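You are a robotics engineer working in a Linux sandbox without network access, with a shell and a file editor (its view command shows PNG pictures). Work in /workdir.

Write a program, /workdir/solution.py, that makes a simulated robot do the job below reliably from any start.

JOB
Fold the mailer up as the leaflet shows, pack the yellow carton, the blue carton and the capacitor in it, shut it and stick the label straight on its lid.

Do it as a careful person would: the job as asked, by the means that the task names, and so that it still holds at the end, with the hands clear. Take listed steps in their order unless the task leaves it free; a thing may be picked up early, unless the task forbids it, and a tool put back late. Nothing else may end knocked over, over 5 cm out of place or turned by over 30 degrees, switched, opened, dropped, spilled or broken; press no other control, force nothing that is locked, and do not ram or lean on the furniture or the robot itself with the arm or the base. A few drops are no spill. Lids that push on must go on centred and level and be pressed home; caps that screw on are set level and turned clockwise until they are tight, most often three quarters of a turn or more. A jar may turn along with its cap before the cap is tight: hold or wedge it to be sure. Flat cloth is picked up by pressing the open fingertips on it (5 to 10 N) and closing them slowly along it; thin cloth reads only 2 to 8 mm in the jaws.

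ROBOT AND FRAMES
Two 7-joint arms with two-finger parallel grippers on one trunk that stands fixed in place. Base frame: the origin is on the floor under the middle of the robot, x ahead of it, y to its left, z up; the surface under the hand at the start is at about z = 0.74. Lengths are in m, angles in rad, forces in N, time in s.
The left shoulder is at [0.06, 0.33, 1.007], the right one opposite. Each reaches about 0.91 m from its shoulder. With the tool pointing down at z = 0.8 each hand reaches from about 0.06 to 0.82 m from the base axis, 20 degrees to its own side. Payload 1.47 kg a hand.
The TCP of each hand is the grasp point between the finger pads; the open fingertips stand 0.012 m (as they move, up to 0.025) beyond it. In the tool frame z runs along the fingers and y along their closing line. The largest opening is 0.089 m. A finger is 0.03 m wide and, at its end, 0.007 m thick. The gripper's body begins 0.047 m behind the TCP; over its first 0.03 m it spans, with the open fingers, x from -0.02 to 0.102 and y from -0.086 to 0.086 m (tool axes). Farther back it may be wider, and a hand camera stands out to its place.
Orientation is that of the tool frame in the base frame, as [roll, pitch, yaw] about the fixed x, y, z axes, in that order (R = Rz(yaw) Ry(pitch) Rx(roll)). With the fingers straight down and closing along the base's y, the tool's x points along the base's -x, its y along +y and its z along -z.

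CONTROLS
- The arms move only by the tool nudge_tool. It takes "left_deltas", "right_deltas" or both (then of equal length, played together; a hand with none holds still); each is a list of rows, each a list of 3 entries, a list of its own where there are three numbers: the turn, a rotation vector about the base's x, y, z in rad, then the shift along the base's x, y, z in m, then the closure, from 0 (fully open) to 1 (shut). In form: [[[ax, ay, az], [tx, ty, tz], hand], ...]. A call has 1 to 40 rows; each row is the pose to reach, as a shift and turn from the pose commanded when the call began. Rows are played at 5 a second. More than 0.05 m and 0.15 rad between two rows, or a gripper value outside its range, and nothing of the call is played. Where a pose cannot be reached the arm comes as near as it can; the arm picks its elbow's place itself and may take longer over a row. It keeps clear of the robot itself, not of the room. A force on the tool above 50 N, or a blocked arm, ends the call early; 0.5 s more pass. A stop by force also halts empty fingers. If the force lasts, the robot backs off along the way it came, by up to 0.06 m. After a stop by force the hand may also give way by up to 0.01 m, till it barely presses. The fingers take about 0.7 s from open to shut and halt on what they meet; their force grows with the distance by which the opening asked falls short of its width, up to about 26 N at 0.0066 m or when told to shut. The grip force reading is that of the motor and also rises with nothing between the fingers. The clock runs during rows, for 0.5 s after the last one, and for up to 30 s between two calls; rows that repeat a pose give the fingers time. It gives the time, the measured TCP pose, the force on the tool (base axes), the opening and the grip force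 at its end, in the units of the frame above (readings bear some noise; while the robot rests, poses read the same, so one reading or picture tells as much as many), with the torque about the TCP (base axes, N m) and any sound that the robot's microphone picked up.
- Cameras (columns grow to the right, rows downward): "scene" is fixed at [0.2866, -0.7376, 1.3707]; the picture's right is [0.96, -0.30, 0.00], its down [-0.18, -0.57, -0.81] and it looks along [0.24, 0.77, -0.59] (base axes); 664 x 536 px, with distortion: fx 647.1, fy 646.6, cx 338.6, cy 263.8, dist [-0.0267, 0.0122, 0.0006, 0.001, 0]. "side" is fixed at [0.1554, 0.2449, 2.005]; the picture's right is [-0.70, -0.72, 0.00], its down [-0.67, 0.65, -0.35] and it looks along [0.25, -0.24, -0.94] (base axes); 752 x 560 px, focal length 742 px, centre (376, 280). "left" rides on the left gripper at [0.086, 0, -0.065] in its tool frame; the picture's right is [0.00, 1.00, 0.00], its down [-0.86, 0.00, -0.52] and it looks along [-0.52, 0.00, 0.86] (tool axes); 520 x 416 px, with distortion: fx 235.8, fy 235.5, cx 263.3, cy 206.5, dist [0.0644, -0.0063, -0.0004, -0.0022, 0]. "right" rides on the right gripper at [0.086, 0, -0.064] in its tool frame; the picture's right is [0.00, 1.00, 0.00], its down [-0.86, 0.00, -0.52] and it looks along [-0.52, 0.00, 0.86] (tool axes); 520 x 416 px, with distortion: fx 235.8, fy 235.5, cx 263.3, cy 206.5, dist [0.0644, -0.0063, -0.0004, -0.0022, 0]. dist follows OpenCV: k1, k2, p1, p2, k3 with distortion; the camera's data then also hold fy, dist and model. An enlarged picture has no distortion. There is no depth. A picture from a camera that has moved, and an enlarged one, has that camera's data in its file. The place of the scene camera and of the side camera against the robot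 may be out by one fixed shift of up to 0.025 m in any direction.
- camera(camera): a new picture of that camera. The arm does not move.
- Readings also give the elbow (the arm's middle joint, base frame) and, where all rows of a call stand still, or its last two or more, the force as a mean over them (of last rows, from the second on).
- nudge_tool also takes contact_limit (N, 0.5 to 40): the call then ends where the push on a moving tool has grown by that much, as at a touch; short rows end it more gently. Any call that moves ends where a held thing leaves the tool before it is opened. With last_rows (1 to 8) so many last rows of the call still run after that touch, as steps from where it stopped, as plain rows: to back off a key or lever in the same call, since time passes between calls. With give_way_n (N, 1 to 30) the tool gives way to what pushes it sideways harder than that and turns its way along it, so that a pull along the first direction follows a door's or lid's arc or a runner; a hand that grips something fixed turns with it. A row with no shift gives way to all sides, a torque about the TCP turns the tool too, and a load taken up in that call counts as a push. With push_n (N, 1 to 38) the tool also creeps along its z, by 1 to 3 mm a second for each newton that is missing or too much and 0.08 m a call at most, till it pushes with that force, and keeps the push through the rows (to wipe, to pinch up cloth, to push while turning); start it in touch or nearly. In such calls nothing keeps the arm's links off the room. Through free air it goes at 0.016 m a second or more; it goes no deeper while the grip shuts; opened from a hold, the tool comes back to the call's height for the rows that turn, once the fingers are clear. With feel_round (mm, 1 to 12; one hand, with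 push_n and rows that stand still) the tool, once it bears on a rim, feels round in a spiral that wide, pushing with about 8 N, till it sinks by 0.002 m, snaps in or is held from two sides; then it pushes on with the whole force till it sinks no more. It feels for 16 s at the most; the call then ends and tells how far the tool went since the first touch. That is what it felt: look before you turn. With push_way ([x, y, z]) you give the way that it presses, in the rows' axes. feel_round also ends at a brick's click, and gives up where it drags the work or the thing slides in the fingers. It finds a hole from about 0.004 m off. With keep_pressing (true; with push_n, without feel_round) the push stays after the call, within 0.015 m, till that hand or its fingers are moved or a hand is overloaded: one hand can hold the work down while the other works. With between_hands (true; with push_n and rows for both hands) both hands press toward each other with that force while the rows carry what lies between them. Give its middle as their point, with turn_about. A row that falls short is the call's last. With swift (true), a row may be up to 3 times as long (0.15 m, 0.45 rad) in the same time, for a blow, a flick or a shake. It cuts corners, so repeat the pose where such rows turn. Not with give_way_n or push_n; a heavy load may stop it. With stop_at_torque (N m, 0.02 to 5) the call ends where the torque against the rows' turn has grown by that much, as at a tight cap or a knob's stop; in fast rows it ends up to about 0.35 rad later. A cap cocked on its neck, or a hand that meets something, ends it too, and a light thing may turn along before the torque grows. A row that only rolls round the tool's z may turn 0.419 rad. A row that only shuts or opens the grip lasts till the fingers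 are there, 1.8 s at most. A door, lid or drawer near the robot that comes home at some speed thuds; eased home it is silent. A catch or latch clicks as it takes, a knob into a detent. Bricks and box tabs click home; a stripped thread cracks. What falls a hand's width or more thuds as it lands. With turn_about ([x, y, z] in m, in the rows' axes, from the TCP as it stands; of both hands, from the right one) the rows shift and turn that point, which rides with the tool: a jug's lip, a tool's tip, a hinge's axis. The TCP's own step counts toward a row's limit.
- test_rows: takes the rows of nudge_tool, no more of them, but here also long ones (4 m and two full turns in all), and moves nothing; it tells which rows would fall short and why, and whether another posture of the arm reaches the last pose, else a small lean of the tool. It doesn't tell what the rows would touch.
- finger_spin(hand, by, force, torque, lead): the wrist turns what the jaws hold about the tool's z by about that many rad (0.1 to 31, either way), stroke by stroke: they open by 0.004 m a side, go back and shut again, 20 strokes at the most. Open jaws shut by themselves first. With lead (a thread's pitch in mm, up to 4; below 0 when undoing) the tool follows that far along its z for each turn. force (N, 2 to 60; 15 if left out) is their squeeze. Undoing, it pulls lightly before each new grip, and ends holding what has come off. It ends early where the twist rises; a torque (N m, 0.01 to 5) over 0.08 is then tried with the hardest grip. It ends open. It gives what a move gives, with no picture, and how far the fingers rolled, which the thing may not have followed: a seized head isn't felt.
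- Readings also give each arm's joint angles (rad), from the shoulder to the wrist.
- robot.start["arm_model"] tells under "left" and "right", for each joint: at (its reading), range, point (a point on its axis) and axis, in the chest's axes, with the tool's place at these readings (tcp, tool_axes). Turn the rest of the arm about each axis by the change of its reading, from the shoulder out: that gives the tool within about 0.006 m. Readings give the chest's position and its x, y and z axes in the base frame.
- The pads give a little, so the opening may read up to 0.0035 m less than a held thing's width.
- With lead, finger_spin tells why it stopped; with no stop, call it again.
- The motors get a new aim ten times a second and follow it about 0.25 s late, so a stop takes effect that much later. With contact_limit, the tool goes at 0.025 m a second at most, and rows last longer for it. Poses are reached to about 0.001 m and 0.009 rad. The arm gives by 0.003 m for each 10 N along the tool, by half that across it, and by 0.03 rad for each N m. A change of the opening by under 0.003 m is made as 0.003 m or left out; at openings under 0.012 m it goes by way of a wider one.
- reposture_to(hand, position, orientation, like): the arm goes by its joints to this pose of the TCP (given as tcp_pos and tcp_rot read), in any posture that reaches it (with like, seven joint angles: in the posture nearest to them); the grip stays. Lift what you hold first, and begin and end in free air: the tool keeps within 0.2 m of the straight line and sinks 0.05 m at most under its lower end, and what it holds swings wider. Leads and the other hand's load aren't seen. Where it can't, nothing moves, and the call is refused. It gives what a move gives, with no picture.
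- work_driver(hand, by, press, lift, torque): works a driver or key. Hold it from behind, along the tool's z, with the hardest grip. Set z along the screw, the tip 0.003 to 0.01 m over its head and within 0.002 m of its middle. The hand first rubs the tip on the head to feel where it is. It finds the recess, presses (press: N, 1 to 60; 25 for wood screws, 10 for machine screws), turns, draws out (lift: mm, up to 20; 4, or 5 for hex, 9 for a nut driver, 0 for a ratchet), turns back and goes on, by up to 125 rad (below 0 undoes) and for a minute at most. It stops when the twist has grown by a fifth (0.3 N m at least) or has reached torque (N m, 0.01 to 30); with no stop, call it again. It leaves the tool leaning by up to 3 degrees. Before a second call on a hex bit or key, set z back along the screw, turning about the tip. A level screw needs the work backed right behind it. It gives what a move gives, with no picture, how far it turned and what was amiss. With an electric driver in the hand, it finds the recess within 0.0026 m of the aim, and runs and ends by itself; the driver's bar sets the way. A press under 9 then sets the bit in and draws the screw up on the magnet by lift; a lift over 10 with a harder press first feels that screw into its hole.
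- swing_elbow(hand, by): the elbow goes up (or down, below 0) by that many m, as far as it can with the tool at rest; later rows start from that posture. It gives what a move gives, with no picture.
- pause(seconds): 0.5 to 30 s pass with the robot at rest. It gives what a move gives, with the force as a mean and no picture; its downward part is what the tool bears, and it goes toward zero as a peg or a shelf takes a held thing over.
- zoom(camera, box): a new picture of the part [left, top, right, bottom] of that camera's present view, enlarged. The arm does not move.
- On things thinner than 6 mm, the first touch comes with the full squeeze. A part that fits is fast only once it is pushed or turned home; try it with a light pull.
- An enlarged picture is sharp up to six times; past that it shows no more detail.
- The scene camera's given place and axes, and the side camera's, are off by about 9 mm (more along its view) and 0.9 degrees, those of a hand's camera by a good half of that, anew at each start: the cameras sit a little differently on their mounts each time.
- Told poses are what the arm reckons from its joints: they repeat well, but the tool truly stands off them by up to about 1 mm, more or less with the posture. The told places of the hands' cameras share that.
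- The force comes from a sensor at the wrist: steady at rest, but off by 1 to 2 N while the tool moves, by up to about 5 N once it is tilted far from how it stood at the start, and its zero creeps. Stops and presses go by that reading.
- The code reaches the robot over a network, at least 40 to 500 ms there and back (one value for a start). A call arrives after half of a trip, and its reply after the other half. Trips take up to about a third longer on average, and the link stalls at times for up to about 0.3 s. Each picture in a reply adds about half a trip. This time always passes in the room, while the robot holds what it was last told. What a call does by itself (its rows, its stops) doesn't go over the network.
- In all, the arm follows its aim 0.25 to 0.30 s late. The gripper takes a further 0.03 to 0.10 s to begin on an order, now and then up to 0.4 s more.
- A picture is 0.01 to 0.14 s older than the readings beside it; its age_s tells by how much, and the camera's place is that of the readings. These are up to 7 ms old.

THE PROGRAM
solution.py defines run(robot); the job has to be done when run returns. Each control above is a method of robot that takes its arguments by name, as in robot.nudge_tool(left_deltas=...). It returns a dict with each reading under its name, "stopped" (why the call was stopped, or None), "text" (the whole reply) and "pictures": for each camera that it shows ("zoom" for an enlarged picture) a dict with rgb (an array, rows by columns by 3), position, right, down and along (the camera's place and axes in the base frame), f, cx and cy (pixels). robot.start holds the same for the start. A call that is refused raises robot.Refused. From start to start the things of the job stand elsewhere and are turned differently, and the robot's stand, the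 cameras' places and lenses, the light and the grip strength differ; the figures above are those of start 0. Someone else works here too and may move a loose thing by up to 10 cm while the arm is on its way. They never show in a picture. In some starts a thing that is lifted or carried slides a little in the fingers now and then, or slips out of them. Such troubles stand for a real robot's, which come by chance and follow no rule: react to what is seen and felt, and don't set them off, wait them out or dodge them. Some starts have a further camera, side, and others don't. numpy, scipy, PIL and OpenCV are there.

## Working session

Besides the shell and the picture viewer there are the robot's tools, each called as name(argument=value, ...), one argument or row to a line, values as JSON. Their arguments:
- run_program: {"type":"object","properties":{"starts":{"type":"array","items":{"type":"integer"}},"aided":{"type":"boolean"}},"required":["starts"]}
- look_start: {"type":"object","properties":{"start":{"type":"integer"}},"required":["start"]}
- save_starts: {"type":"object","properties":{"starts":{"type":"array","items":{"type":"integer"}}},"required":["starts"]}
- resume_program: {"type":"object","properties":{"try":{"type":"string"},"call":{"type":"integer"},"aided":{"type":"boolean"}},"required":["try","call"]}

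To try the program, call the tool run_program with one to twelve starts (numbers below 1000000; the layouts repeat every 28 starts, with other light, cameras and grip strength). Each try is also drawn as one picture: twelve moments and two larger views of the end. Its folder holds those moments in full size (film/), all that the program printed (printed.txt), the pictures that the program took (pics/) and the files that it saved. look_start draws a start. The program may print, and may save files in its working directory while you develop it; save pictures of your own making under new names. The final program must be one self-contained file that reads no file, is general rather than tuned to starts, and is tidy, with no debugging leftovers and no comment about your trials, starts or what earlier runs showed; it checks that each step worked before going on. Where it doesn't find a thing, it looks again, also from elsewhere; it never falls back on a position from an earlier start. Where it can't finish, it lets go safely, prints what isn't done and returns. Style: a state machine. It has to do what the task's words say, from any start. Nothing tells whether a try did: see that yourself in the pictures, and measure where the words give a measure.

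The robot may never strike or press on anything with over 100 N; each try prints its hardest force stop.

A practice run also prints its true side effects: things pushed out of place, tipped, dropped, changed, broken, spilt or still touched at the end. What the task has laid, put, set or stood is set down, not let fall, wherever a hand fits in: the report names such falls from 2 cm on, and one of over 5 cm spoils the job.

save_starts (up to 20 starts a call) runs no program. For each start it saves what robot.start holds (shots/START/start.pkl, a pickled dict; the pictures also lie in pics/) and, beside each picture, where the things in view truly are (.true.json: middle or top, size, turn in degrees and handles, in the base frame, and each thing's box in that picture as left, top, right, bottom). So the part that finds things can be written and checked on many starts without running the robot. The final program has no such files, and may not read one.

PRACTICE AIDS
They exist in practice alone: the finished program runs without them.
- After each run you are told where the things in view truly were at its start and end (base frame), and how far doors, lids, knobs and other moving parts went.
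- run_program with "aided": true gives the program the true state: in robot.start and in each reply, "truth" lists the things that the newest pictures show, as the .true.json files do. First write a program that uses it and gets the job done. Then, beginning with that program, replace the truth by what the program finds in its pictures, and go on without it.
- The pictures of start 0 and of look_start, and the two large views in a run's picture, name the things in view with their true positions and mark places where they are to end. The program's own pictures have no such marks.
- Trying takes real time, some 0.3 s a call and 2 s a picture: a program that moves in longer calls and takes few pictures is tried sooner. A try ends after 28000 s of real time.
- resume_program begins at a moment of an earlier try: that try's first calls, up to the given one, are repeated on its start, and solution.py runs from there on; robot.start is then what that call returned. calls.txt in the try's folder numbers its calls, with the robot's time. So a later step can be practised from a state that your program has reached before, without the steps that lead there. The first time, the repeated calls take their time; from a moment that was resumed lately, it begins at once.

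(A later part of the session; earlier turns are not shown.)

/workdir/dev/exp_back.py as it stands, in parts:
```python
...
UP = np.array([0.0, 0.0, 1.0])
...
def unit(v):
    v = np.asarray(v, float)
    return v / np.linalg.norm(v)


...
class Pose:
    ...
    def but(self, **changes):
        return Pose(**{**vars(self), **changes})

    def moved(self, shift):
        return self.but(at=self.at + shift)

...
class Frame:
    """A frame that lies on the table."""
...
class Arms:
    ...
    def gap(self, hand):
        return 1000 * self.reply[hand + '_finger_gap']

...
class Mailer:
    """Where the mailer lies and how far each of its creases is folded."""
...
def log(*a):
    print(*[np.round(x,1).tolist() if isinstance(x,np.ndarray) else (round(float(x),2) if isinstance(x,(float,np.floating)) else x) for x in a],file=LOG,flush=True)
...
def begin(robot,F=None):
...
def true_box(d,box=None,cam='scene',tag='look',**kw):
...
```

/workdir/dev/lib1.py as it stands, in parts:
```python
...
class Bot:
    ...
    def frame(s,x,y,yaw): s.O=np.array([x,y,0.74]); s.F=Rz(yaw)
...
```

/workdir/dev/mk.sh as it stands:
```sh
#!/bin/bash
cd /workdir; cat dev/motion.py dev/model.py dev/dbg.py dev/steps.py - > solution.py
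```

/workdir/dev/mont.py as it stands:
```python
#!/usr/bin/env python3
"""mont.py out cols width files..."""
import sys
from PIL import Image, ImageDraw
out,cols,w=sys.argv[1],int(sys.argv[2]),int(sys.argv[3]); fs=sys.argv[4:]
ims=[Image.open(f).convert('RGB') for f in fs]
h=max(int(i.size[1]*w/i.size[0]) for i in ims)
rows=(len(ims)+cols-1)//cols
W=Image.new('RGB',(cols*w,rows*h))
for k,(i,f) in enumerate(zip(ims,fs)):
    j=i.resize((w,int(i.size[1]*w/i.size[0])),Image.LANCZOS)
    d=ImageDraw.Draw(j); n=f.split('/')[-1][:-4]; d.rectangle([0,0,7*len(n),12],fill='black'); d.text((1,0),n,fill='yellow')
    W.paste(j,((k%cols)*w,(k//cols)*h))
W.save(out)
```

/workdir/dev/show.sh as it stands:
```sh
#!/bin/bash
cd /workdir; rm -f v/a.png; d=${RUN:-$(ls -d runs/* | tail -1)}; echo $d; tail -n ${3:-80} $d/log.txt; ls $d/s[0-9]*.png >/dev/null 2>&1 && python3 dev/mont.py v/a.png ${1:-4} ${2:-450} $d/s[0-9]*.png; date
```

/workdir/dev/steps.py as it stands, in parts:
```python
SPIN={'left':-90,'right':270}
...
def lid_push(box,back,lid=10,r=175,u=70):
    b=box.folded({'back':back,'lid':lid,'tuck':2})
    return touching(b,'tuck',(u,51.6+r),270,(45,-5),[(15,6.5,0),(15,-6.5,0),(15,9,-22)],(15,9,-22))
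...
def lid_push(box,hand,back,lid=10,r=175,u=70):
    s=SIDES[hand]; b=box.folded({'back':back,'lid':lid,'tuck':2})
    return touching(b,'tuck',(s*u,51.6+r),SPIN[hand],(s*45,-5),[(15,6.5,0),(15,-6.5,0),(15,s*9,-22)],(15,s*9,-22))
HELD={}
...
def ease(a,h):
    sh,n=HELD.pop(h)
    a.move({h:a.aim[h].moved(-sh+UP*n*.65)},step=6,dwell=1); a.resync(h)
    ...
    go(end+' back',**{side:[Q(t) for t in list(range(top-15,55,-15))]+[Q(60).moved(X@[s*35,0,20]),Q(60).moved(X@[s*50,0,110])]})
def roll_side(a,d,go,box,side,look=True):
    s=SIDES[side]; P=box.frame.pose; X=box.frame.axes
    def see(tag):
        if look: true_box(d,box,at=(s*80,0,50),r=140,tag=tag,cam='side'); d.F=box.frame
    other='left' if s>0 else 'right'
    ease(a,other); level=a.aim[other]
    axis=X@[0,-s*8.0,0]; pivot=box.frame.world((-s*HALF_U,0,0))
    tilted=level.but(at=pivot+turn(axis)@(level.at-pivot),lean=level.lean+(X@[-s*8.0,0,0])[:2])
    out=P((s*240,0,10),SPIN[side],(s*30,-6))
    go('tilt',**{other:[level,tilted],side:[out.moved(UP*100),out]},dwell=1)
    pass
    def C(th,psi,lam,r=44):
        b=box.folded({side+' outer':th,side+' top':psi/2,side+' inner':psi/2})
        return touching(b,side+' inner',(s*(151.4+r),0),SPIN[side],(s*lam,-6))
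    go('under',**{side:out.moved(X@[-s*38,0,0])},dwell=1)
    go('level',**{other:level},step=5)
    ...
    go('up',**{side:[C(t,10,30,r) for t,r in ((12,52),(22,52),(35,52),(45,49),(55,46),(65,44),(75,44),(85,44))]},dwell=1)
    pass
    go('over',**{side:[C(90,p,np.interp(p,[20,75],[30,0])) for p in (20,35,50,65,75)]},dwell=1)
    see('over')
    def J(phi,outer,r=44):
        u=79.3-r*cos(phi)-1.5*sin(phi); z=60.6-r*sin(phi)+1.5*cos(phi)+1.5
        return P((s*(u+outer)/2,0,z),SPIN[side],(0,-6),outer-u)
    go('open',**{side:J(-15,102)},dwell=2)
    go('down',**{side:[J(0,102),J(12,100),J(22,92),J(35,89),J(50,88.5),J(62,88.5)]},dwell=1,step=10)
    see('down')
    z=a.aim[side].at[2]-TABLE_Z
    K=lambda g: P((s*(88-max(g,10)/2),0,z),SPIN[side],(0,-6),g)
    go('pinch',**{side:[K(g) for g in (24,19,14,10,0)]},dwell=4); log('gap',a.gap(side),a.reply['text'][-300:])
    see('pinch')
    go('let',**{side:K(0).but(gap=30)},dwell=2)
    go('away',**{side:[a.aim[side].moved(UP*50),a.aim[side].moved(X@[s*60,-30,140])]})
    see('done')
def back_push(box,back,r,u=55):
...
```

resume_program(
  try="032_start24",
  call=72,
  aided=true,
)

```text
start 24: the program ran to its end; ended at 272 s after 48 calls; force stops 0; side effects: sp box front is still touched; picture: runs/033_start24/film.png
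truly, at the start (base frame, m): mailer middle [0.459, -0.003, 0.741], turned -90.0 degrees; yellow carton middle [0.593, 0.233, 0.749], turned 115.0 degrees; mailer inside top [0.463, -0.003, 0.743], turned -90.0 degrees; blue carton middle [0.627, 0.369, 0.748], turned -101.0 degrees; capacitor middle [0.706, 0.151, 0.749], turned 141.0 degrees; label middle [0.548, -0.341, 0.816], turned -77.0 degrees; mailer left inner wall middle [0.457, 0.177, 0.741], turned to -0.0 degrees (shut 90.0, open 0.0); mailer left wall top middle [0.458, 0.145, 0.741], turned to -0.0 degrees (shut 90.0, open 0.0); mailer left outer wall middle [0.458, 0.112, 0.741], turned to -0.0 degrees (shut 90.0, open 0.0); mailer right front ear middle [0.38, -0.109, 0.741], turned to -0.0 degrees (shut 90.0, open 0.0); mailer left front ear middle [0.378, 0.101, 0.741], turned to -0.0 degrees (shut 90.0, open 0.0); mailer right outer wall middle [0.459, -0.119, 0.741], turned to -0.0 degrees (shut 90.0, open 0.0); mailer front wall middle [0.378, -0.004, 0.741], turned to -0.0 degrees (shut 90.0, open 0.0); mailer right wall top middle [0.459, -0.152, 0.741], turned to -0.0 degrees (shut 90.0, open 0.0); mailer left back ear middle [0.537, 0.102, 0.741], turned to 0.0 degrees (shut 90.0, open 0.0); mailer right inner wall middle [0.46, -0.184, 0.741], turned to -0.0 degrees (shut 90.0, open 0.0)
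truly, at the end (base frame, m): mailer middle [0.506, -0.012, 0.742], turned -88.0 degrees; yellow carton middle [0.593, 0.233, 0.749], turned 115.0 degrees; mailer inside top [0.51, -0.012, 0.743], turned -88.0 degrees; blue carton middle [0.627, 0.369, 0.748], turned -101.0 degrees; capacitor middle [0.706, 0.151, 0.749], turned 141.0 degrees; label middle [0.548, -0.341, 0.816], turned -77.0 degrees; mailer right front ear middle [0.478, -0.096, 0.771], turned to 88.0 degrees (shut 90.0, open 0.0); mailer front wall middle [0.453, -0.014, 0.771], turned to 86.6 degrees (shut 90.0, open 0.0); mailer right back ear middle [0.542, -0.097, 0.773], turned to 81.5 degrees (shut 90.0, open 0.0); mailer right outer wall middle [0.509, -0.127, 0.742], turned to 0.8 degrees (shut 90.0, open 0.0); mailer right wall top middle [0.51, -0.16, 0.742], turned to 0.5 degrees (shut 90.0, open 0.0); mailer back wall middle [0.562, -0.01, 0.771], turned to 80.9 degrees (shut 90.0, open 0.0); mailer left inner wall middle [0.503, 0.085, 0.808], turned to 60.3 degrees (shut 90.0, open 0.0); mailer left lid wing middle [0.57, 0.086, 0.849], turned to 1.4 degrees (shut 90.0, open 0.0); mailer left front ear middle [0.472, 0.071, 0.771], turned to 85.0 degrees (shut 90.0, open 0.0); mailer right lid wing middle [0.577, -0.106, 0.849], turned to 1.2 degrees (shut 90.0, open 0.0)
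truly, parts that move: mailer left inner wall turns from 90 (shut) to 0 (open) degrees: -0 at the start, -0 to 110.8 on the way, 60.3 at the end; mailer left wall top turns from 90 (shut) to 0 (open) degrees: -0 at the start, -0 to 75.3 on the way, 65.3 at the end; mailer left outer wall turns from 90 (shut) to 0 (open) degrees: -0 at the start, -0 to 90.2 on the way, 88.9 at the end; mailer right front ear turns from 90 (shut) to 0 (open) degrees: -0 at the start, -7.3 to 151.6 on the way, 88 at the end; mailer left front ear turns from 90 (shut) to 0 (open) degrees: -0 at the start, -7.3 to 145.9 on the way, 85 at the end; mailer right outer wall turns from 90 (shut) to 0 (open) degrees: -0 at the start, -0 to 6.6 on the way, 0.8 at the end; mailer front wall turns from 90 (shut) to 0 (open) degrees: -0 at the start, -0 to 140 on the way, 86.6 at the end; mailer right wall top turns from 90 (shut) to 0 (open) degrees: -0 at the start, -1.1 to 0.5 on the way, 0.5 at the end
```

```bash
cd /workdir; dev/show.sh 4 400 | cut -c1-260; tail -1 $(ls -d runs/* | tail -1)/calls.txt
```

```text
runs/033_start24
   snap look M[0, 0, 2] y0 t0 Lfe=-1 Lbe=-10 tuck=1 Rfe=-1 lid=1 F=82
grip t 163.6 l [-45.1, -54.7, 35.6] [0.1, -0.3, -0.2] r [262.4, -118.3, 200.6] [0.2, 0.1, 0.0] | M[-1, -1, 2] y1 t0 Lfe=-1 F=87 B=85 Lbe=-10 lid=1 Rfe=-1 
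gap 2.8
hold t 166.1 l [-44.9, -54.5, 35.1] [2.0, -0.8, 11.5] r [262.5, -118.5, 200.6] [0.1, 0.2, 0.0] | M[-1, 0, 2] y1 t0 Lfe=-1 F=87 B=84 Lbe=-10 lid=1 Rfe=-1 
back over t 172.5 l [-45.1, -54.3, 35.1] [0.7, -1.0, 12.4] r [62.3, 19.8, 14.2] [0.4, -0.5, 0.5] | M[-1, 0, 2] y1 t0 Rbe=140 Lfe=-1 F=87 Rfe=-1 B=80 Rtop=-1 Rwing=1 lid=1 
back back t 181.1 l [-45.1, -54.3, 35.1] [0.5, -0.4, 11.4] r [163.4, 25.7, 123.4] [0.0, 0.6, 0.4] | M[-1, 0, 2] y1 t0 Lfe=-1 F=87 Rwing=1 B=80 Lbe=-10 Rin=1 Rbe=82 
front over t 186.7 l [-45.2, -54.2, 35.0] [0.9, -0.5, 11.4] r [61.9, -20.7, 16.7] [0.2, 1.5, 0.0] | M[-1, 0, 2] y1 t0 Rfe=152 Lfe=-1 Rbe=82 F=86 Rtop=-1 B=80 Rwing=1 Rin=1 
front back t 195.3 l [-45.2, -54.2, 35.0] [0.5, -0.5, 11.7] r [161.6, -31.5, 124.8] [0.1, 0.1, 0.4] | M[-1, 0, 2] y1 t0 Lfe=-1 F=86 B=80 Lbe=-10 Rwing=1 Rfe=88 lid=1 
eased t 196.6 l [-45.4, -54.6, 36.0] [0.5, -0.2, 0.3] r [161.2, -31.3, 124.6] [0.1, 0.3, 0.3] | M[-2, 0, 2] y1 t0 Lfe=-1 F=87 B=80 Lbe=-10 Rwing=1 Rfe=88 lid=1 
released t 200.0 l [-45.0, -55.1, 165.9] [0.3, -0.7, -0.6] r [161.2, -31.4, 124.6] [0.0, 0.2, 0.5] | M[-2, 0, 1] y1 t0 Rwing=1 Rfe=88 tuck=1 Rin=1 Rtop=-1 lid=1 Rbe=82 F=82 
   snap look M[-2, 0, 1] y1 t0 Lfe=-1 Rwing=1 Rin=1 Rtop=-1 Rfe=88
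grip t 213.0 l [-199.5, -75.9, 180.2] [-0.1, 0.0, 0.0] r [44.2, -53.7, 34.0] [0.0, 0.4, 0.1] | M[1, -1, 2] y-0 t0 Rfe=88 F=87 Rbe=82 Rtop=-1 B=79 Rwing=1 lid=1 Rin=1 Lfe=-1 
gap 2.8
hold t 215.5 l [-199.6, -76.1, 180.2] [-0.1, -0.1, 0.0] r [44.3, -53.8, 33.6] [-1.3, -0.0, 11.4] | M[1, -1, 2] y-0 t0 Rfe=88 F=87 Rbe=82 Rtop=-1 B=79 Rwing=1 lid=1 Rin=1 Lfe=-1 
back over t 222.4 l [-61.8, 20.7, 14.1] [-0.2, -0.9, 0.7] r [45.7, -53.8, 33.3] [1.9, 0.4, 11.4] | M[3, -1, 1] y-0 t0 Lbe=143 Rfe=88 F=87 Lfe=-1 B=80 Lwing=2 Rbe=82 
back back t 231.0 l [-164.0, 26.9, 123.5] [0.1, -0.4, 0.1] r [45.6, -53.8, 33.3] [1.9, -0.4, 12.8] | M[3, -1, 2] y-0 t0 Rfe=88 F=87 Rbe=82 Lwing=2 Rtop=-1 B=79 Rwing=1 Lbe=83 
front over t 236.8 l [-61.9, -20.2, 16.5] [-0.3, 0.4, 0.6] r [45.5, -53.8, 33.1] [-0.2, 0.6, 12.1] | M[2, -1, 2] y-0 t0 Lfe=146 Rfe=88 Lbe=83 F=87 Rbe=82 B=79 Lwing=2 
front back t 245.3 l [-162.2, -31.4, 124.6] [0.1, -0.7, 0.0] r [45.4, -53.9, 33.1] [0.9, 0.8, 11.9] | M[2, -1, 2] y-0 t0 Rfe=88 F=87 Rbe=82 Rtop=-1 B=79 Lwing=1 Lfe=85 Rwing=1 lid=1 
   snap look M[2, -1, 2] y-0 t0 Rfe=88 F=87 Rbe=82 Rtop=-1 B=79 Lwing=1 Lfe=85 Rwing=1 lid=1
tilt t 249.6 l [-239.8, 0.8, 9.1] [0.8, -0.5, 0.0] r [47.7, -52.5, 39.5] [-0.2, 0.4, 0.4] | M[0, -1, 14] y0 t8 Rfe=88 F=87 Rout=6 Rbe=82 B=78 Lfe=85 
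under t 250.9 l [-202.2, 1.3, 9.0] [0.3, -0.6, 0.1] r [48.3, -52.1, 39.3] [0.7, 0.7, 0.2] | M[0, -1, 14] y0 t8 Lin=1 Rfe=88 F=87 Ltop=1 Rout=7 Rbe=82 Lout=2 B=78 Lfe=85 
level t 252.2 l [-201.9, 1.1, 9.0] [-1.4, -0.5, 0.2] r [43.8, -51.8, 33.9] [2.1, -0.1, 0.2] | M[0, 0, 2] y0 t0 Lin=7 Rfe=88 F=87 Ltop=7 Rbe=82 Rout=1 Lout=12 B=78 Lfe=85 
hold t 254.7 l [-201.8, 0.4, 9.1] [-0.2, -0.5, -0.3] r [43.3, -52.4, 33.0] [1.1, -0.5, 11.5] | M[0, 0, 2] y0 t0 Lin=7 Rfe=88 F=87 Ltop=8 Rbe=82 Rout=1 Lout=11 B=78 Lfe=85 
   snap under M[0, 0, 2] y0 t0 Lin=7 Rfe=88 F=87 Ltop=8 Rbe=82 Rout=1 Lout=11 B=78 Lfe=85
up t 258.0 l [-94.0, 0.9, 111.1] [-0.0, -0.6, 0.2] r [43.3, -52.4, 33.0] [1.2, -0.9, 12.8] | M[0, 0, 2] y0 t0 Lin=6 Rfe=88 F=87 Ltop=6 Lwing=1 Rbe=82 Rout=1 Lout=84 Lbe=88 Lfe=89 
over t 260.5 l [-40.2, 0.7, 81.5] [-0.4, -0.2, 2.1] r [43.3, -52.4, 33.0] [1.1, -1.2, 13.1] | M[0, 0, 1] y0 t0 Lin=18 Rfe=88 F=87 Ltop=54 lid=1 Lout=90 Lfe=90 Lbe=90 Lwing=1 Rbe=82 
   snap over M[0, 0, 1] y0 t0 Lin=18 Rfe=88 F=87 Ltop=54 lid=1 Lout=90 Lfe=90 Lbe=90 Lwing=1 Rbe=82
open t 262.3 l [-69.3, 0.0, 74.5] [-0.6, -0.1, 1.6] r [43.3, -52.4, 32.9] [1.4, -0.7, 12.5] | M[0, 0, 2] y0 t0 Lin=14 Ltop=66 Rfe=88 F=87 Lout=90 Lfe=90 Lbe=92 Lwing=1 Rbe=82 Rout=1 
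down t 264.7 l [-72.4, 0.1, 23.4] [0.8, -0.2, 2.1] r [43.2, -52.3, 32.8] [1.1, -0.4, 12.4] | M[0, 0, 1] y0 t0 Lin=76 Ltop=75 Lout=90 Lfe=90 Lbe=93 Rfe=88 F=87 B=80 Lwing=1 Rbe=82 
   snap down M[0, 0, 1] y0 t0 Lin=76 Ltop=75 Lout=90 Lfe=90 Lbe=92 Rfe=88 F=87 B=80 Lwing=1 Rbe=82
pinch t 267.9 l [-83.0, 0.4, 23.0] [0.6, -0.1, 0.4] r [43.1, -52.3, 32.8] [1.1, -0.2, 11.5] | M[-1, 0, 2] y0 t0 Lin=111 Ltop=69 Lout=90 Lfe=90 Lbe=90 Rfe=88 F=87 Lwing=1 Rbe=82 Rout=1 
gap 9.2 p_force: 25.5
right_joint angles: [-2.058, -0.271, 2.599, 2.349, 0.956, 0.508, 1.267]
right_elbow: [0.1411, -0.2349, 1.277]
left joints allow a turn about the tool's z of: [1.222, -5.236]
chest position: [-0.0002, -0.0001, 1.007]
chest axes: [[1.0, 0.0, 0.0002], [0.0, 1.0, 0.0], [-0.0002, 0.0, 1.0]]
   snap pinch M[-1, 0, 2] y0 t0 Lin=111 Ltop=69 Lout=90 Lfe=90 Lbe=90 Rfe=88 F=87 Lwing=1 Rbe=82 Rout=1
let t 270.1 l [-82.9, 0.3, 23.6] [1.1, -0.0, 1.1] r [43.0, -52.3, 32.7] [1.0, -0.1, 11.5] | M[-1, 0, 1] y0 t0 Ltop=65 Lin=98 Lout=89 Lfe=89 Lbe=89 Rfe=88 F=87 Lwing=1 Rbe=82 Rout=1 
away t 272.0 l [-143.5, -30.0, 163.1] [0.0, 0.2, 0.4] r [42.8, -52.3, 32.7] [1.0, -0.7, 14.0] | M[-1, 0, 2] y0 t0 Rfe=88 F=87 Rbe=82 Rout=1 B=81 Lin=60 Lwing=1 Lfe=85 Rwing=1 
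   snap done M[-1, 0, 2] y0 t0 Rfe=88 F=87 Rbe=82 Rout=1 B=81 Lin=60 Lwing=1 Lfe=85 Rwing=1
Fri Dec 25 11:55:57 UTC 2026
120 272.3 s zoom
```

```bash
cd /workdir
awk '$2>243 && $2<250' runs/033_start24/calls.txt
python3 - <<'EOF'
s=open('dev/steps.py').read()
s=s.replace("""    other='left' if s>0 else 'right'
    ease(a,other)""","""    other='left' if s>0 else 'right'
    S=lambda b,**k: lid_push(box,side,b,0,**k)
    if nudge: go('nudge',**{side:[S(68,u=160),S(68),S(80),S(90),S(99),S(90),S(75),S(70,u=160)]},dwell=1)
    ease(a,other)""").replace("def roll_side(a,d,go,box,side,look=True)","def roll_side(a,d,go,box,side,nudge=True,look=True)")
i=s.index("    go('down',**{side:[J(0,102)"); j=s.index("    see('done')")
s=s[:i]+"""    go('down',**{side:[J(0,102),J(12,100),J(22,92),J(35,89),J(50,88.5)]},dwell=1,step=10)
    K=lambda u,z: P((s*(u+15),0,z),SPIN[side],(0,-6),30)
    for u,z in ((68,26),(76,23),(83,20),(84,14)):
        go('push',**{side:K(u,z)},dwell=1,step=3)
    log(a.reply['text'][:200])
    see('pinch')
    go('let',**{side:K(67,14)},dwell=2)
    go('away',**{side:[a.aim[side].moved(UP*60),a.aim[side].moved(X@[s*60,-30,150])]})
"""+s[j:]
open('dev/steps.py','w').write(s)
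EOF
dev/mk.sh <<'EOF'
def run(robot):
    a,d,go=begin(robot,Frame(506,-12,-88)); box=Mailer(d.F,{'front':87,'back':80,'lid':1}); P=box.frame.pose
    a.aim['left']=a.aim['left'].but(gap=0); a.aim['right']=a.aim['right'].but(gap=0); HELD['right']=(unit(np.array([60,-330,0])-a.aim['right'].at*[1,1,0])*3.6,12)
    box=true_box(d,box,at=(0,0,50)); 
    roll_side(a,d,go,box,'left')
EOF
```

```text
101 245.3 s nudge_tool
102 245.5 s zoom
103 247.3 s nudge_tool
104 249.6 s nudge_tool
```

resume_program(
  try="033_start24",
  call=102,
  aided=true,
)

```text
start 24: the program ran to its end; ended at 280 s after 23 calls; force stops 0; side effects: sp box front is still touched; picture: runs/034_start24/film.png
truly, at the start (base frame, m): mailer middle [0.459, -0.003, 0.741], turned -90.0 degrees; yellow carton middle [0.593, 0.233, 0.749], turned 115.0 degrees; mailer inside top [0.463, -0.003, 0.743], turned -90.0 degrees; blue carton middle [0.627, 0.369, 0.748], turned -101.0 degrees; capacitor middle [0.706, 0.151, 0.749], turned 141.0 degrees; label middle [0.548, -0.341, 0.816], turned -77.0 degrees; mailer left inner wall middle [0.457, 0.177, 0.741], turned to -0.0 degrees (shut 90.0, open 0.0); mailer left wall top middle [0.458, 0.145, 0.741], turned to -0.0 degrees (shut 90.0, open 0.0); mailer left outer wall middle [0.458, 0.112, 0.741], turned to -0.0 degrees (shut 90.0, open 0.0); mailer right front ear middle [0.38, -0.109, 0.741], turned to -0.0 degrees (shut 90.0, open 0.0); mailer left front ear middle [0.378, 0.101, 0.741], turned to -0.0 degrees (shut 90.0, open 0.0); mailer right outer wall middle [0.459, -0.119, 0.741], turned to -0.0 degrees (shut 90.0, open 0.0); mailer front wall middle [0.378, -0.004, 0.741], turned to -0.0 degrees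 (shut 90.0, open 0.0); mailer right wall top middle [0.459, -0.152, 0.741], turned to -0.0 degrees (shut 90.0, open 0.0); mailer left back ear middle [0.537, 0.102, 0.741], turned to 0.0 degrees (shut 90.0, open 0.0); mailer right inner wall middle [0.46, -0.184, 0.741], turned to -0.0 degrees (shut 90.0, open 0.0)
truly, at the end (base frame, m): mailer middle [0.505, -0.009, 0.742], turned -88.0 degrees; yellow carton middle [0.593, 0.233, 0.749], turned 115.0 degrees; mailer inside top [0.509, -0.009, 0.743], turned -88.0 degrees; blue carton middle [0.627, 0.369, 0.748], turned -101.0 degrees; capacitor middle [0.706, 0.151, 0.749], turned 141.0 degrees; label middle [0.548, -0.341, 0.816], turned -77.0 degrees; mailer right front ear middle [0.477, -0.093, 0.771], turned to 88.0 degrees (shut 90.0, open 0.0); mailer front wall middle [0.452, -0.011, 0.771], turned to 86.4 degrees (shut 90.0, open 0.0); mailer right back ear middle [0.541, -0.093, 0.772], turned to 81.5 degrees (shut 90.0, open 0.0); mailer right outer wall middle [0.509, -0.124, 0.742], turned to 0.8 degrees (shut 90.0, open 0.0); mailer right wall top middle [0.51, -0.157, 0.742], turned to 0.9 degrees (shut 90.0, open 0.0); mailer back wall middle [0.56, -0.007, 0.771], turned to 83.3 degrees (shut 90.0, open 0.0); mailer left inner wall middle [0.502, 0.09, 0.811], turned to 37.4 degrees (shut 90.0, open 0.0); mailer left lid wing middle [0.565, 0.089, 0.85], turned to 1.4 degrees (shut 90.0, open 0.0); mailer right lid wing middle [0.572, -0.103, 0.85], turned to 1.2 degrees (shut 90.0, open 0.0); mailer left front ear middle [0.471, 0.074, 0.771], turned to 85.0 degrees (shut 90.0, open 0.0)
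truly, parts that move: mailer left inner wall turns from 90 (shut) to 0 (open) degrees: -0 at the start, -0 to 67.4 on the way, 37.4 at the end; mailer left wall top turns from 90 (shut) to 0 (open) degrees: -0 at the start, -0 to 94.8 on the way, 94.7 at the end; mailer left outer wall turns from 90 (shut) to 0 (open) degrees: -0 at the start, -0 to 90.4 on the way, 88.9 at the end; mailer right front ear turns from 90 (shut) to 0 (open) degrees: -0 at the start, -1 to 151.6 on the way, 88 at the end; mailer left front ear turns from 90 (shut) to 0 (open) degrees: -0 at the start, -1 to 145.9 on the way, 85 at the end; mailer right outer wall turns from 90 (shut) to 0 (open) degrees: -0 at the start, -0 to 6.2 on the way, 0.8 at the end; mailer front wall turns from 90 (shut) to 0 (open) degrees: -0 at the start, -0 to 87.1 on the way, 86.4 at the end; mailer right wall top turns from 90 (shut) to 0 (open) degrees: -0 at the start, -0.7 to 0.9 on the way, 0.9 at the end
```

```bash
cd /workdir; dev/show.sh 3 500 | cut -c1-260; tail -1 $(ls -d runs/* | tail -1)/calls.txt
```

```text
runs/034_start24
   snap look M[1, 0, 2] y0 t0 Rfe=88 F=87 Rbe=82 Rtop=-1 B=79 Lwing=1 Lfe=85 Rwing=1 lid=1
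nudge t 251.1 l [-159.8, 113.0, 165.8] [1.1, -0.8, 0.0] r [43.9, -52.6, 33.1] [1.0, 0.5, 12.1] | M[0, 0, 2] y0 t0 Rfe=88 F=87 Rbe=82 Lwing=1 B=87 Rtop=-1 Rwing=1 lid=2 Lfe=85 
tilt t 254.9 l [-239.0, 0.5, 10.1] [0.7, -0.5, 0.2] r [47.9, -52.4, 39.9] [0.1, 0.7, 0.2] | M[0, -1, 14] y0 t7 Rfe=88 F=87 Rbe=82 Rout=6 Rtop=1 B=85 Rwing=1 lid=1 
under t 256.2 l [-202.0, 0.9, 10.4] [0.3, -0.6, 0.1] r [48.3, -52.3, 39.9] [0.6, 0.5, 0.5] | M[0, -1, 14] y0 t8 Lin=1 Rfe=88 F=87 Ltop=1 Rbe=82 Rout=6 Lout=2 Rtop=1 B=85 Rwing=1 
level t 257.6 l [-202.3, 0.8, 10.4] [-1.4, -0.9, 0.0] r [43.8, -51.9, 34.2] [1.6, 0.7, 0.5] | M[0, 0, 2] y0 t0 Lin=6 Rfe=88 F=87 Ltop=7 Rbe=82 Rout=1 Lout=12 Rtop=1 B=85 Lfe=85 
hold t 260.2 l [-201.5, 0.4, 10.4] [-0.8, -0.6, -0.0] r [43.0, -52.2, 33.1] [1.5, -0.2, 12.0] | M[-1, 0, 2] y0 t0 Lin=7 Rfe=88 F=87 Ltop=8 Rbe=82 Rout=1 Lout=12 Rtop=1 B=85 Lfe=85 
   snap under M[-1, 0, 2] y0 t0 Lin=7 Rfe=88 F=87 Ltop=8 Rbe=82 Rout=1 Lout=12 Rtop=1 B=85 Lfe=85
up t 263.5 l [-94.5, 0.8, 111.8] [0.4, -0.6, 0.1] r [43.0, -52.2, 33.1] [1.8, -0.4, 12.3] | M[-1, 0, 2] y0 t0 Lin=6 Rfe=88 F=87 Lwing=1 Ltop=6 Rbe=82 Rout=1 Lout=84 Lfe=89 Lbe=88 
over t 266.0 l [-40.2, 0.8, 81.9] [0.3, -0.3, 1.8] r [43.0, -52.2, 33.1] [1.0, 0.5, 11.1] | M[-1, 0, 1] y0 t0 Lin=12 Rfe=88 F=87 Ltop=59 lid=1 Lwing=1 Lout=90 Lfe=90 Lbe=90 Rbe=82 
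   snap over M[-1, 0, 1] y0 t0 Lin=12 Rfe=88 F=87 Ltop=59 lid=1 Lwing=1 Lout=90 Lfe=90 Lbe=90 Rbe=82
open t 267.8 l [-69.7, 0.2, 74.6] [-0.3, -0.4, 1.6] r [42.9, -52.2, 32.9] [1.1, 0.2, 11.7] | M[-1, 0, 1] y0 t0 Lin=9 Ltop=70 Rfe=88 F=87 Lout=90 Lfe=90 Lwing=1 Lbe=90 lid=1 Rbe=82 
down t 269.8 l [-68.7, 0.3, 29.6] [0.7, 0.1, 2.2] r [43.0, -52.3, 32.8] [0.2, 0.2, 12.1] | M[-1, 0, 1] y0 t0 Ltop=93 Lin=44 Lout=90 Lfe=90 Lbe=92 Rfe=88 F=86 Lwing=1 B=84 Rbe=82 
push t 271.8 l [-82.1, 0.2, 26.2] [2.4, -0.3, 0.5] r [42.7, -52.4, 32.7] [0.5, -0.1, 12.1] | M[-1, -1, 2] y0 t0 Ltop=95 Lout=89 Lin=66 Lfe=89 Lbe=89 Rfe=88 F=86 Lwing=1 Rbe=82 Rout=1 
push t 273.4 l [-85.8, 0.6, 25.7] [7.5, -0.8, 3.0] r [40.9, -52.6, 32.4] [-3.0, 0.6, 11.7] | M[-3, 0, 1] y0 t0 Ltop=95 Lout=89 Lin=67 Lfe=89 Lbe=89 Rfe=88 F=86 Lwing=1 Rbe=82 Rout=1 
push t 274.9 l [-88.9, -0.2, 25.4] [11.9, -1.5, 4.9] r [38.3, -52.4, 32.6] [-5.8, 2.1, 10.8] | M[-6, 0, 1] y0 t0 Ltop=95 Lout=89 Lin=67 Lfe=89 Lbe=89 Rfe=88 F=86 Lwing=1 Rbe=82 Rout=1 
push t 276.4 l [-88.5, 0.2, 23.5] [11.6, -1.8, 13.0] r [38.3, -52.4, 32.5] [-5.2, 2.3, 12.7] | M[-6, 0, 1] y0 t0 Ltop=95 Lout=89 Lin=67 Lfe=89 Lbe=89 Rfe=88 F=86 Lwing=1 Rbe=82 Rout=1 
time: 276.4
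left_tcp_pos: [0.5004, 0.076, 0.788]
left_tcp_rot: [-3.114, 0.103, -3.115]
left_force: [-1.4, -11.6, 13.0]
left_torque: [-0.47, 0.17, 0.11]
left_finger_gap: 0.0319
left_grip_force: 6.4
lef
   snap pinch M[-6, 0, 1] y0 t0 Ltop=95 Lout=89 Lin=67 Lfe=89 Lbe=89 Rfe=88 F=86 Lwing=1 Rbe=82 Rout=1
let t 278.1 l [-81.4, 0.8, 14.2] [1.0, 0.3, 1.0] r [38.8, -52.7, 32.5] [-5.0, 1.5, 12.0] | M[-6, 0, 2] y0 t0 Lin=66 Lout=89 Ltop=95 Lfe=89 Lbe=89 Rfe=88 F=86 B=85 Lwing=1 Rbe=82 
away t 280.1 l [-142.0, -29.4, 164.0] [0.0, 0.2, 0.6] r [39.9, -52.7, 32.3] [-2.6, 1.3, 11.5] | M[-4, 0, 2] y0 t0 Rfe=88 F=86 Rbe=82 Rout=1 Rtop=1 B=83 Lin=37 Lwing=1 Rwing=1 Lfe=85 
   snap done M[-4, 0, 2] y0 t0 Rfe=88 F=86 Rbe=82 Rout=1 Rtop=1 B=83 Lin=37 Lwing=1 Rwing=1 Lfe=85
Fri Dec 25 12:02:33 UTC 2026
125 280.2 s zoom
```

```bash
cd /workdir; awk '$2>266 && $2<272' runs/034_start24/calls.txt
dev/mk.sh <<'EOF'
def run(robot):
    a,d,go=begin(robot,Frame(505,-10,-88)); box=Mailer(d.F,{'front':87,'back':80,'lid':1}); P=box.frame.pose
    a.aim['right']=a.aim['right'].but(gap=0); HELD['right']=(unit(np.array([60,-330,0])-a.aim['right'].at*[1,1,0])*3.6,12)
    box=true_box(d,box,at=(0,0,50),cam='side'); P=box.frame.pose; s=-1; side='left'; X=box.frame.axes
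    K=lambda u,z,g=30: P((s*(u+g/2),0,z),SPIN[side],(0,-6),g)
    for u,z in ((60,22),(62,15),(68,17),(74,19),(80,21),(85,23),(85,16),(85,12),(70,12)):
        go('push',**{side:K(u,z)},dwell=1,step=3)
        log(u,z,[l for l in a.reply['text'].split('\n') if not l.startswith(('left','right','chest','time'))])
    go('away',**{side:[a.aim[side].moved(UP*60),a.aim[side].moved(X@[s*60,-30,150])]})
    box=true_box(d,box,at=(-50,0,50),cam='side')
EOF
```

```text
115 266.2 s zoom
116 267.8 s nudge_tool
117 269.8 s nudge_tool
118 271.8 s nudge_tool
```

resume_program(
  try="034_start24",
  call=117,
  aided=true,
)

```text
start 24: the program ran to its end; ended at 287 s after 13 calls; force stops 0; side effects: sp box front is still touched; picture: runs/035_start24/film.png
truly, at the start (base frame, m): mailer middle [0.459, -0.003, 0.741], turned -90.0 degrees; yellow carton middle [0.593, 0.233, 0.749], turned 115.0 degrees; mailer inside top [0.463, -0.003, 0.743], turned -90.0 degrees; blue carton middle [0.627, 0.369, 0.748], turned -101.0 degrees; capacitor middle [0.706, 0.151, 0.749], turned 141.0 degrees; label middle [0.548, -0.341, 0.816], turned -77.0 degrees; mailer left inner wall middle [0.457, 0.177, 0.741], turned to -0.0 degrees (shut 90.0, open 0.0); mailer left wall top middle [0.458, 0.145, 0.741], turned to -0.0 degrees (shut 90.0, open 0.0); mailer left outer wall middle [0.458, 0.112, 0.741], turned to -0.0 degrees (shut 90.0, open 0.0); mailer right front ear middle [0.38, -0.109, 0.741], turned to -0.0 degrees (shut 90.0, open 0.0); mailer left front ear middle [0.378, 0.101, 0.741], turned to -0.0 degrees (shut 90.0, open 0.0); mailer right outer wall middle [0.459, -0.119, 0.741], turned to -0.0 degrees (shut 90.0, open 0.0);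 mailer front wall middle [0.378, -0.004, 0.741], turned to -0.0 degrees (shut 90.0, open 0.0); mailer right wall top middle [0.459, -0.152, 0.741], turned to -0.0 degrees (shut 90.0, open 0.0); mailer left back ear middle [0.537, 0.102, 0.741], turned to 0.0 degrees (shut 90.0, open 0.0); mailer right inner wall middle [0.46, -0.184, 0.741], turned to -0.0 degrees (shut 90.0, open 0.0)
truly, at the end (base frame, m): mailer middle [0.505, -0.008, 0.742], turned -88.0 degrees; yellow carton middle [0.593, 0.233, 0.749], turned 115.0 degrees; mailer inside top [0.509, -0.008, 0.743], turned -88.0 degrees; blue carton middle [0.627, 0.369, 0.748], turned -101.0 degrees; capacitor middle [0.706, 0.151, 0.749], turned 141.0 degrees; label middle [0.548, -0.341, 0.816], turned -77.0 degrees; mailer right front ear middle [0.477, -0.092, 0.771], turned to 88.0 degrees (shut 90.0, open 0.0); mailer front wall middle [0.452, -0.01, 0.771], turned to 86.5 degrees (shut 90.0, open 0.0); mailer right back ear middle [0.54, -0.093, 0.772], turned to 81.5 degrees (shut 90.0, open 0.0); mailer right outer wall middle [0.509, -0.123, 0.742], turned to 0.8 degrees (shut 90.0, open 0.0); mailer right wall top middle [0.51, -0.156, 0.742], turned to 0.9 degrees (shut 90.0, open 0.0); mailer back wall middle [0.559, -0.006, 0.771], turned to 84.7 degrees (shut 90.0, open 0.0); mailer left lid wing middle [0.561, 0.09, 0.85], turned to 1.4 degrees (shut 90.0, open 0.0); mailer left inner wall middle [0.501, 0.087, 0.804], turned to 51.5 degrees (shut 90.0, open 0.0); mailer right lid wing middle [0.568, -0.102, 0.85], turned to 1.2 degrees (shut 90.0, open 0.0); mailer lid middle [0.565, -0.006, 0.85], turned to 1.0 degrees (shut 90.0, open 0.0)
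truly, parts that move: mailer left inner wall turns from 90 (shut) to 0 (open) degrees: -0 at the start, -0 to 92 on the way, 51.5 at the end; mailer left wall top turns from 90 (shut) to 0 (open) degrees: -0 at the start, -0 to 95.9 on the way, 79.9 at the end; mailer left outer wall turns from 90 (shut) to 0 (open) degrees: -0 at the start, -0 to 90.4 on the way, 88.8 at the end; mailer right front ear turns from 90 (shut) to 0 (open) degrees: -0 at the start, -0 to 88.1 on the way, 88 at the end; mailer left front ear turns from 90 (shut) to 0 (open) degrees: -0 at the start, -0 to 89.9 on the way, 89.3 at the end; mailer right outer wall turns from 90 (shut) to 0 (open) degrees: -0 at the start, -0 to 6.2 on the way, 0.8 at the end; mailer front wall turns from 90 (shut) to 0 (open) degrees: -0 at the start, -0 to 87.1 on the way, 86.5 at the end; mailer right wall top turns from 90 (shut) to 0 (open) degrees: -0 at the start, -0.6 to 0.9 on the way, 0.9 at the end
```

```bash
cd /workdir; dev/show.sh 2 500 | cut -c1-260; tail -1 $(ls -d runs/* | tail -1)/calls.txt
```

```text
runs/035_start24
   snap look M[2, 1, 1] y0 t0 Ltop=93 Lin=44 Lout=90 Lfe=89 Lbe=92 Rfe=88 F=86 Lwing=1 B=84 Rbe=82
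push t 272.3 l [-74.8, 0.1, 21.8] [1.1, -0.2, 1.8] r [43.7, -52.7, 32.6] [0.5, 0.9, 11.0] | M[0, -1, 1] y0 t0 Lin=60 Ltop=95 Lout=89 Lfe=89 Lbe=89 Rfe=88 F=86 Lwing=1 B=85 Rbe=82 
60 22 []
push t 273.8 l [-77.4, -0.0, 14.6] [1.3, 0.4, 1.2] r [43.7, -52.8, 32.5] [0.4, 0.5, 10.8] | M[0, -1, 1] y0 t0 Lin=65 Lout=89 Ltop=96 Lfe=89 Lbe=89 Rfe=88 F=86 Lwing=1 Rbe=82 B=85 
62 15 []
push t 275.3 l [-80.4, -1.0, 16.7] [5.0, -0.8, 0.1] r [42.4, -53.0, 32.3] [-0.9, 0.9, 11.1] | M[-1, -1, 1] y0 t0 Lin=66 Lout=89 Ltop=96 Lfe=89 Lbe=89 Rfe=88 F=86 Lwing=1 Rbe=82 B=85 
68 17 []
push t 276.8 l [-84.5, -1.3, 19.5] [8.1, -0.7, -1.0] r [40.1, -52.9, 32.5] [-3.7, 1.1, 11.8] | M[-4, -1, 1] y1 t0 Lout=89 Lin=66 Ltop=95 Lfe=89 Lbe=89 Rfe=88 F=86 Lwing=1 Rbe=82 B=85 
74 19 []
push t 278.3 l [-88.6, -2.2, 21.4] [11.1, -0.8, -1.7] r [37.6, -53.2, 32.5] [-7.4, 0.9, 10.9] | M[-7, -1, 2] y1 t0 Ltop=94 Lout=89 Lin=68 Lfe=89 Lbe=89 Rfe=88 F=86 Lwing=1 Rbe=82 Rout=1 
80 21 []
push t 279.6 l [-94.8, -1.7, 22.9] [9.6, -1.0, -2.0] r [36.6, -53.2, 32.5] [-7.9, 1.0, 12.4] | M[-8, -1, 2] y1 t0 Ltop=78 Lout=89 Lin=91 Lfe=89 Lbe=89 Rfe=88 F=86 Lwing=1 Rbe=82 Rout=1 
85 23 []
push t 281.2 l [-94.7, -1.2, 20.8] [7.9, -1.7, 6.7] r [36.4, -53.0, 32.3] [-8.8, 2.1, 11.4] | M[-8, -1, 1] y1 t0 Lout=89 Ltop=78 Lin=92 Lfe=89 Lbe=89 Rfe=88 F=86 Lwing=1 Rbe=82 Rout=1 
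85 16 []
push t 282.5 l [-94.3, -0.2, 16.9] [8.0, -0.5, 7.2] r [36.4, -53.0, 32.3] [-8.8, 2.5, 11.0] | M[-8, -1, 1] y1 t0 Lout=89 Lin=92 Ltop=78 Lfe=89 Lbe=89 Rfe=88 F=86 Lwing=1 Rbe=82 Rout=1 
85 12 []
push t 284.4 l [-85.7, 0.2, 11.4] [0.7, -0.2, 0.9] r [38.6, -52.8, 32.3] [-5.3, -0.0, 12.7] | M[-5, -1, 2] y0 t0 Lin=86 Lout=89 Ltop=80 Lfe=89 Lbe=89 Rfe=88 F=86 Rbe=82 Lwing=1 B=85 
70 12 []
away t 286.3 l [-145.3, -30.0, 161.8] [-0.4, -0.1, 0.2] r [40.2, -52.8, 32.3] [-2.5, -0.0, 13.1] | M[-4, 0, 2] y0 t0 Rfe=88 F=87 Rbe=82 Rout=1 Rtop=1 B=85 Lwing=1 Lin=52 Rwing=1 lid=1 
   snap look M[-4, 0, 2] y0 t0 Rfe=88 F=87 Rbe=82 Rout=1 Rtop=1 B=85 Lwing=1 Lin=52 Rwing=1 lid=1
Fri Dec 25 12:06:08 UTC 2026
130 286.5 s zoom
```

```bash
cd /workdir; dev/mk.sh <<'EOF'
def run(robot):
    a,d,go=begin(robot,Frame(505,-10,-88)); box=Mailer(d.F,{'front':87,'back':80,'lid':1}); P=box.frame.pose
    a.aim['right']=a.aim['right'].but(gap=0); HELD['right']=(unit(np.array([60,-330,0])-a.aim['right'].at*[1,1,0])*3.6,12)
    box=true_box(d,box,at=(0,0,50),cam='side'); P=box.frame.pose; s=-1; side='left'; X=box.frame.axes
    K=lambda u,z,g=30: P((s*(u+g/2),0,z),SPIN[side],(0,-6),g)
    for u,z,g in ((58,22,31),(60,11,29),(77.8,11,9.6),(77.8,11,9.6),(77.8,7,9.6),(82.5,9,0),(82.5,5,0),(70,8,25)):
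        go('push',**{side:K(u,z,g)},dwell=4,step=3)
        log(u,z,g,a.gap(side),a.reply['left_grip_force'],[l for l in a.reply['text'].split('\n') if not l.startswith(('left','right','chest','time'))])
    go('away',**{side:[a.aim[side].moved(UP*60),a.aim[side].moved(X@[s*60,-30,150])]})
    box=true_box(d,box,at=(-50,0,50),cam='side')
EOF
```

```text
(no output)
```

resume_program(
  try="034_start24",
  call=117,
  aided=true,
)

```text
start 24: the program ran to its end; ended at 289 s after 12 calls; force stops 0; side effects: sp box front is still touched; picture: runs/036_start24/film.png
truly, at the start (base frame, m): mailer middle [0.459, -0.003, 0.741], turned -90.0 degrees; yellow carton middle [0.593, 0.233, 0.749], turned 115.0 degrees; mailer inside top [0.463, -0.003, 0.743], turned -90.0 degrees; blue carton middle [0.627, 0.369, 0.748], turned -101.0 degrees; capacitor middle [0.706, 0.151, 0.749], turned 141.0 degrees; label middle [0.548, -0.341, 0.816], turned -77.0 degrees; mailer left inner wall middle [0.457, 0.177, 0.741], turned to -0.0 degrees (shut 90.0, open 0.0); mailer left wall top middle [0.458, 0.145, 0.741], turned to -0.0 degrees (shut 90.0, open 0.0); mailer left outer wall middle [0.458, 0.112, 0.741], turned to -0.0 degrees (shut 90.0, open 0.0); mailer right front ear middle [0.38, -0.109, 0.741], turned to -0.0 degrees (shut 90.0, open 0.0); mailer left front ear middle [0.378, 0.101, 0.741], turned to -0.0 degrees (shut 90.0, open 0.0); mailer right outer wall middle [0.459, -0.119, 0.741], turned to -0.0 degrees (shut 90.0, open 0.0); mailer front wall middle [0.378, -0.004, 0.741], turned to -0.0 degrees (shut 90.0, open 0.0); mailer right wall top middle [0.459, -0.152, 0.741], turned to -0.0 degrees (shut 90.0,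 open 0.0); mailer left back ear middle [0.537, 0.102, 0.741], turned to 0.0 degrees (shut 90.0, open 0.0); mailer right inner wall middle [0.46, -0.184, 0.741], turned to -0.0 degrees (shut 90.0, open 0.0)
truly, at the end (base frame, m): mailer middle [0.505, -0.012, 0.742], turned -88.0 degrees; yellow carton middle [0.593, 0.233, 0.749], turned 115.0 degrees; mailer inside top [0.509, -0.012, 0.744], turned -88.0 degrees; blue carton middle [0.627, 0.369, 0.748], turned -101.0 degrees; capacitor middle [0.706, 0.151, 0.749], turned 141.0 degrees; label middle [0.548, -0.341, 0.816], turned -77.0 degrees; mailer right front ear middle [0.477, -0.096, 0.771], turned to 88.0 degrees (shut 90.0, open 0.0); mailer front wall middle [0.452, -0.014, 0.771], turned to 87.6 degrees (shut 90.0, open 0.0); mailer right back ear middle [0.537, -0.097, 0.771], turned to 81.5 degrees (shut 90.0, open 0.0); mailer right outer wall middle [0.509, -0.127, 0.743], turned to 0.8 degrees (shut 90.0, open 0.0); mailer left lid wing middle [0.553, 0.086, 0.852], turned to 1.4 degrees (shut 90.0, open 0.0); mailer back wall middle [0.557, -0.01, 0.773], turned to 88.4 degrees (shut 90.0, open 0.0); mailer right wall top middle [0.51, -0.16, 0.743], turned to 0.9 degrees (shut 90.0, open 0.0); mailer right lid wing middle [0.56, -0.106, 0.852], turned to 1.2 degrees (shut 90.0, open 0.0); mailer lid middle [0.557, -0.01, 0.852], turned to 1.0 degrees (shut 90.0, open 0.0); mailer left wall top middle [0.501, 0.071, 0.802], turned to 80.7 degrees (shut 90.0, open 0.0)
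truly, parts that move: mailer left inner wall turns from 90 (shut) to 0 (open) degrees: -0 at the start, -0 to 103.3 on the way, 98.5 at the end; mailer left wall top turns from 90 (shut) to 0 (open) degrees: -0 at the start, -0 to 96.2 on the way, 80.7 at the end; mailer left outer wall turns from 90 (shut) to 0 (open) degrees: -0 at the start, -0 to 90 on the way, 89.6 at the end; mailer right front ear turns from 90 (shut) to 0 (open) degrees: -0 at the start, -0 to 88 on the way, 88 at the end; mailer left front ear turns from 90 (shut) to 0 (open) degrees: -0 at the start, -0 to 89.5 on the way, 89.4 at the end; mailer right outer wall turns from 90 (shut) to 0 (open) degrees: -0 at the start, -0 to 0.8 on the way, 0.8 at the end; mailer front wall turns from 90 (shut) to 0 (open) degrees: -0 at the start, -0 to 87.6 on the way, 87.6 at the end; mailer right wall top turns from 90 (shut) to 0 (open) degrees: -0 at the start, -0 to 0.9 on the way, 0.9 at the end
```

```bash
cd /workdir; dev/show.sh 2 500 | cut -c1-260 | sed 's/Rfe=88 //; s/Lwing=1 //; s/Rbe=82//'; tail -1 $(ls -d runs/* | tail -1)/calls.txt
```

```text
runs/036_start24
   snap look M[2, 1, 1] y0 t0 Ltop=93 Lin=44 Lout=90 Lfe=89 Lbe=92 F=86 B=84  Rout=1
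push t 272.9 l [-73.4, 0.2, 22.1] [1.2, 0.1, 1.8] r [43.7, -52.6, 32.6] [0.4, 0.5, 11.4] | M[0, -1, 1] y0 t0 Lin=57 Ltop=95 Lout=89 Lfe=89 Lbe=89 F=86 B=85  Rout=1 
58 22 31 30.8 0.6 []
push t 275.1 l [-74.3, 0.6, 10.8] [1.0, 0.1, 1.4] r [43.7, -52.7, 32.5] [0.2, 0.6, 11.1] | M[0, -1, 1] y0 t0 Lin=64 Lout=89 Ltop=96 Lfe=89 Lbe=89 F=86 B=85  Rout=1 
60 11 29 28.3 0.5 []
push t 277.2 l [-82.6, 0.7, 10.7] [0.1, -0.2, 1.6] r [43.5, -52.7, 32.4] [0.2, 0.7, 11.3] | M[0, -1, 1] y0 t0 Lin=103 Lout=90 Ltop=77 Lfe=90 Lbe=90 F=86  Rout=1 B=85 
77.8 11 9.6 9.5 2.9 []
push t 278.9 l [-82.6, 0.8, 10.7] [-0.4, -0.6, 0.9] r [43.5, -52.7, 32.4] [0.2, 0.7, 11.4] | M[0, -1, 1] y0 t0 Lin=103 Lout=90 Ltop=77 Lfe=90 Lbe=90 F=86  Rout=1 B=85 
77.8 11 9.6 9.5 3.2 []
push t 280.9 l [-82.5, 1.0, 8.6] [-1.2, -0.4, 3.8] r [43.5, -52.7, 32.3] [0.1, 1.2, 11.0] | M[0, -1, 1] y0 t0 Lin=100 Lout=90 Ltop=81 Lfe=89 Lbe=90 F=87  B=88 Rout=1  heard: click
77.8 7 9.6 9.2 2.6 ['heard: click']
push t 282.7 l [-82.5, 1.0, 8.5] [-0.6, 0.1, 2.9] r [43.5, -52.5, 32.3] [0.4, 0.9, 11.3] | M[0, -1, 2] y0 t0 Lin=100 Lout=90 Ltop=81 Lfe=90 Lbe=90 F=87  B=88 Rout=1 
82.5 9 0 9.2 27.9 []
push t 284.6 l [-82.4, 1.0, 8.4] [-2.9, -1.6, 9.5] r [43.6, -52.5, 32.2] [0.4, 1.0, 11.5] | M[0, -1, 1] y0 t0 Lin=100 Lout=90 Ltop=81 Lfe=90 Lbe=90 F=87  B=88 Rout=1 
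82.5 5 0 9.2 28.3 []
push t 286.3 l [-82.4, 0.3, 7.7] [-0.1, -0.1, 0.4] r [43.6, -52.6, 32.1] [0.6, 0.5, 11.7] | M[0, -1, 2] y0 t1 Lin=98 Lout=90 Lfe=89 Ltop=81 Lbe=89 F=88  B=88 Rout=1 
70 8 25 25.2 0.1 []
away t 288.2 l [-142.2, -29.6, 157.6] [0.1, -0.0, 0.6] r [43.6, -52.6, 32.1] [0.5, 0.5, 11.4] | M[0, -1, 2] y0 t1 F=88  Rout=1 B=88 Rtop=1 Rwing=1 lid=1 Ltop=81 Lfe=89 
   snap look M[0, -1, 2] y0 t1 F=88  Rout=1 B=88 Rtop=1 Rwing=1 lid=1 Ltop=81
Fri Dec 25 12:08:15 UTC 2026
129 288.4 s zoom
```

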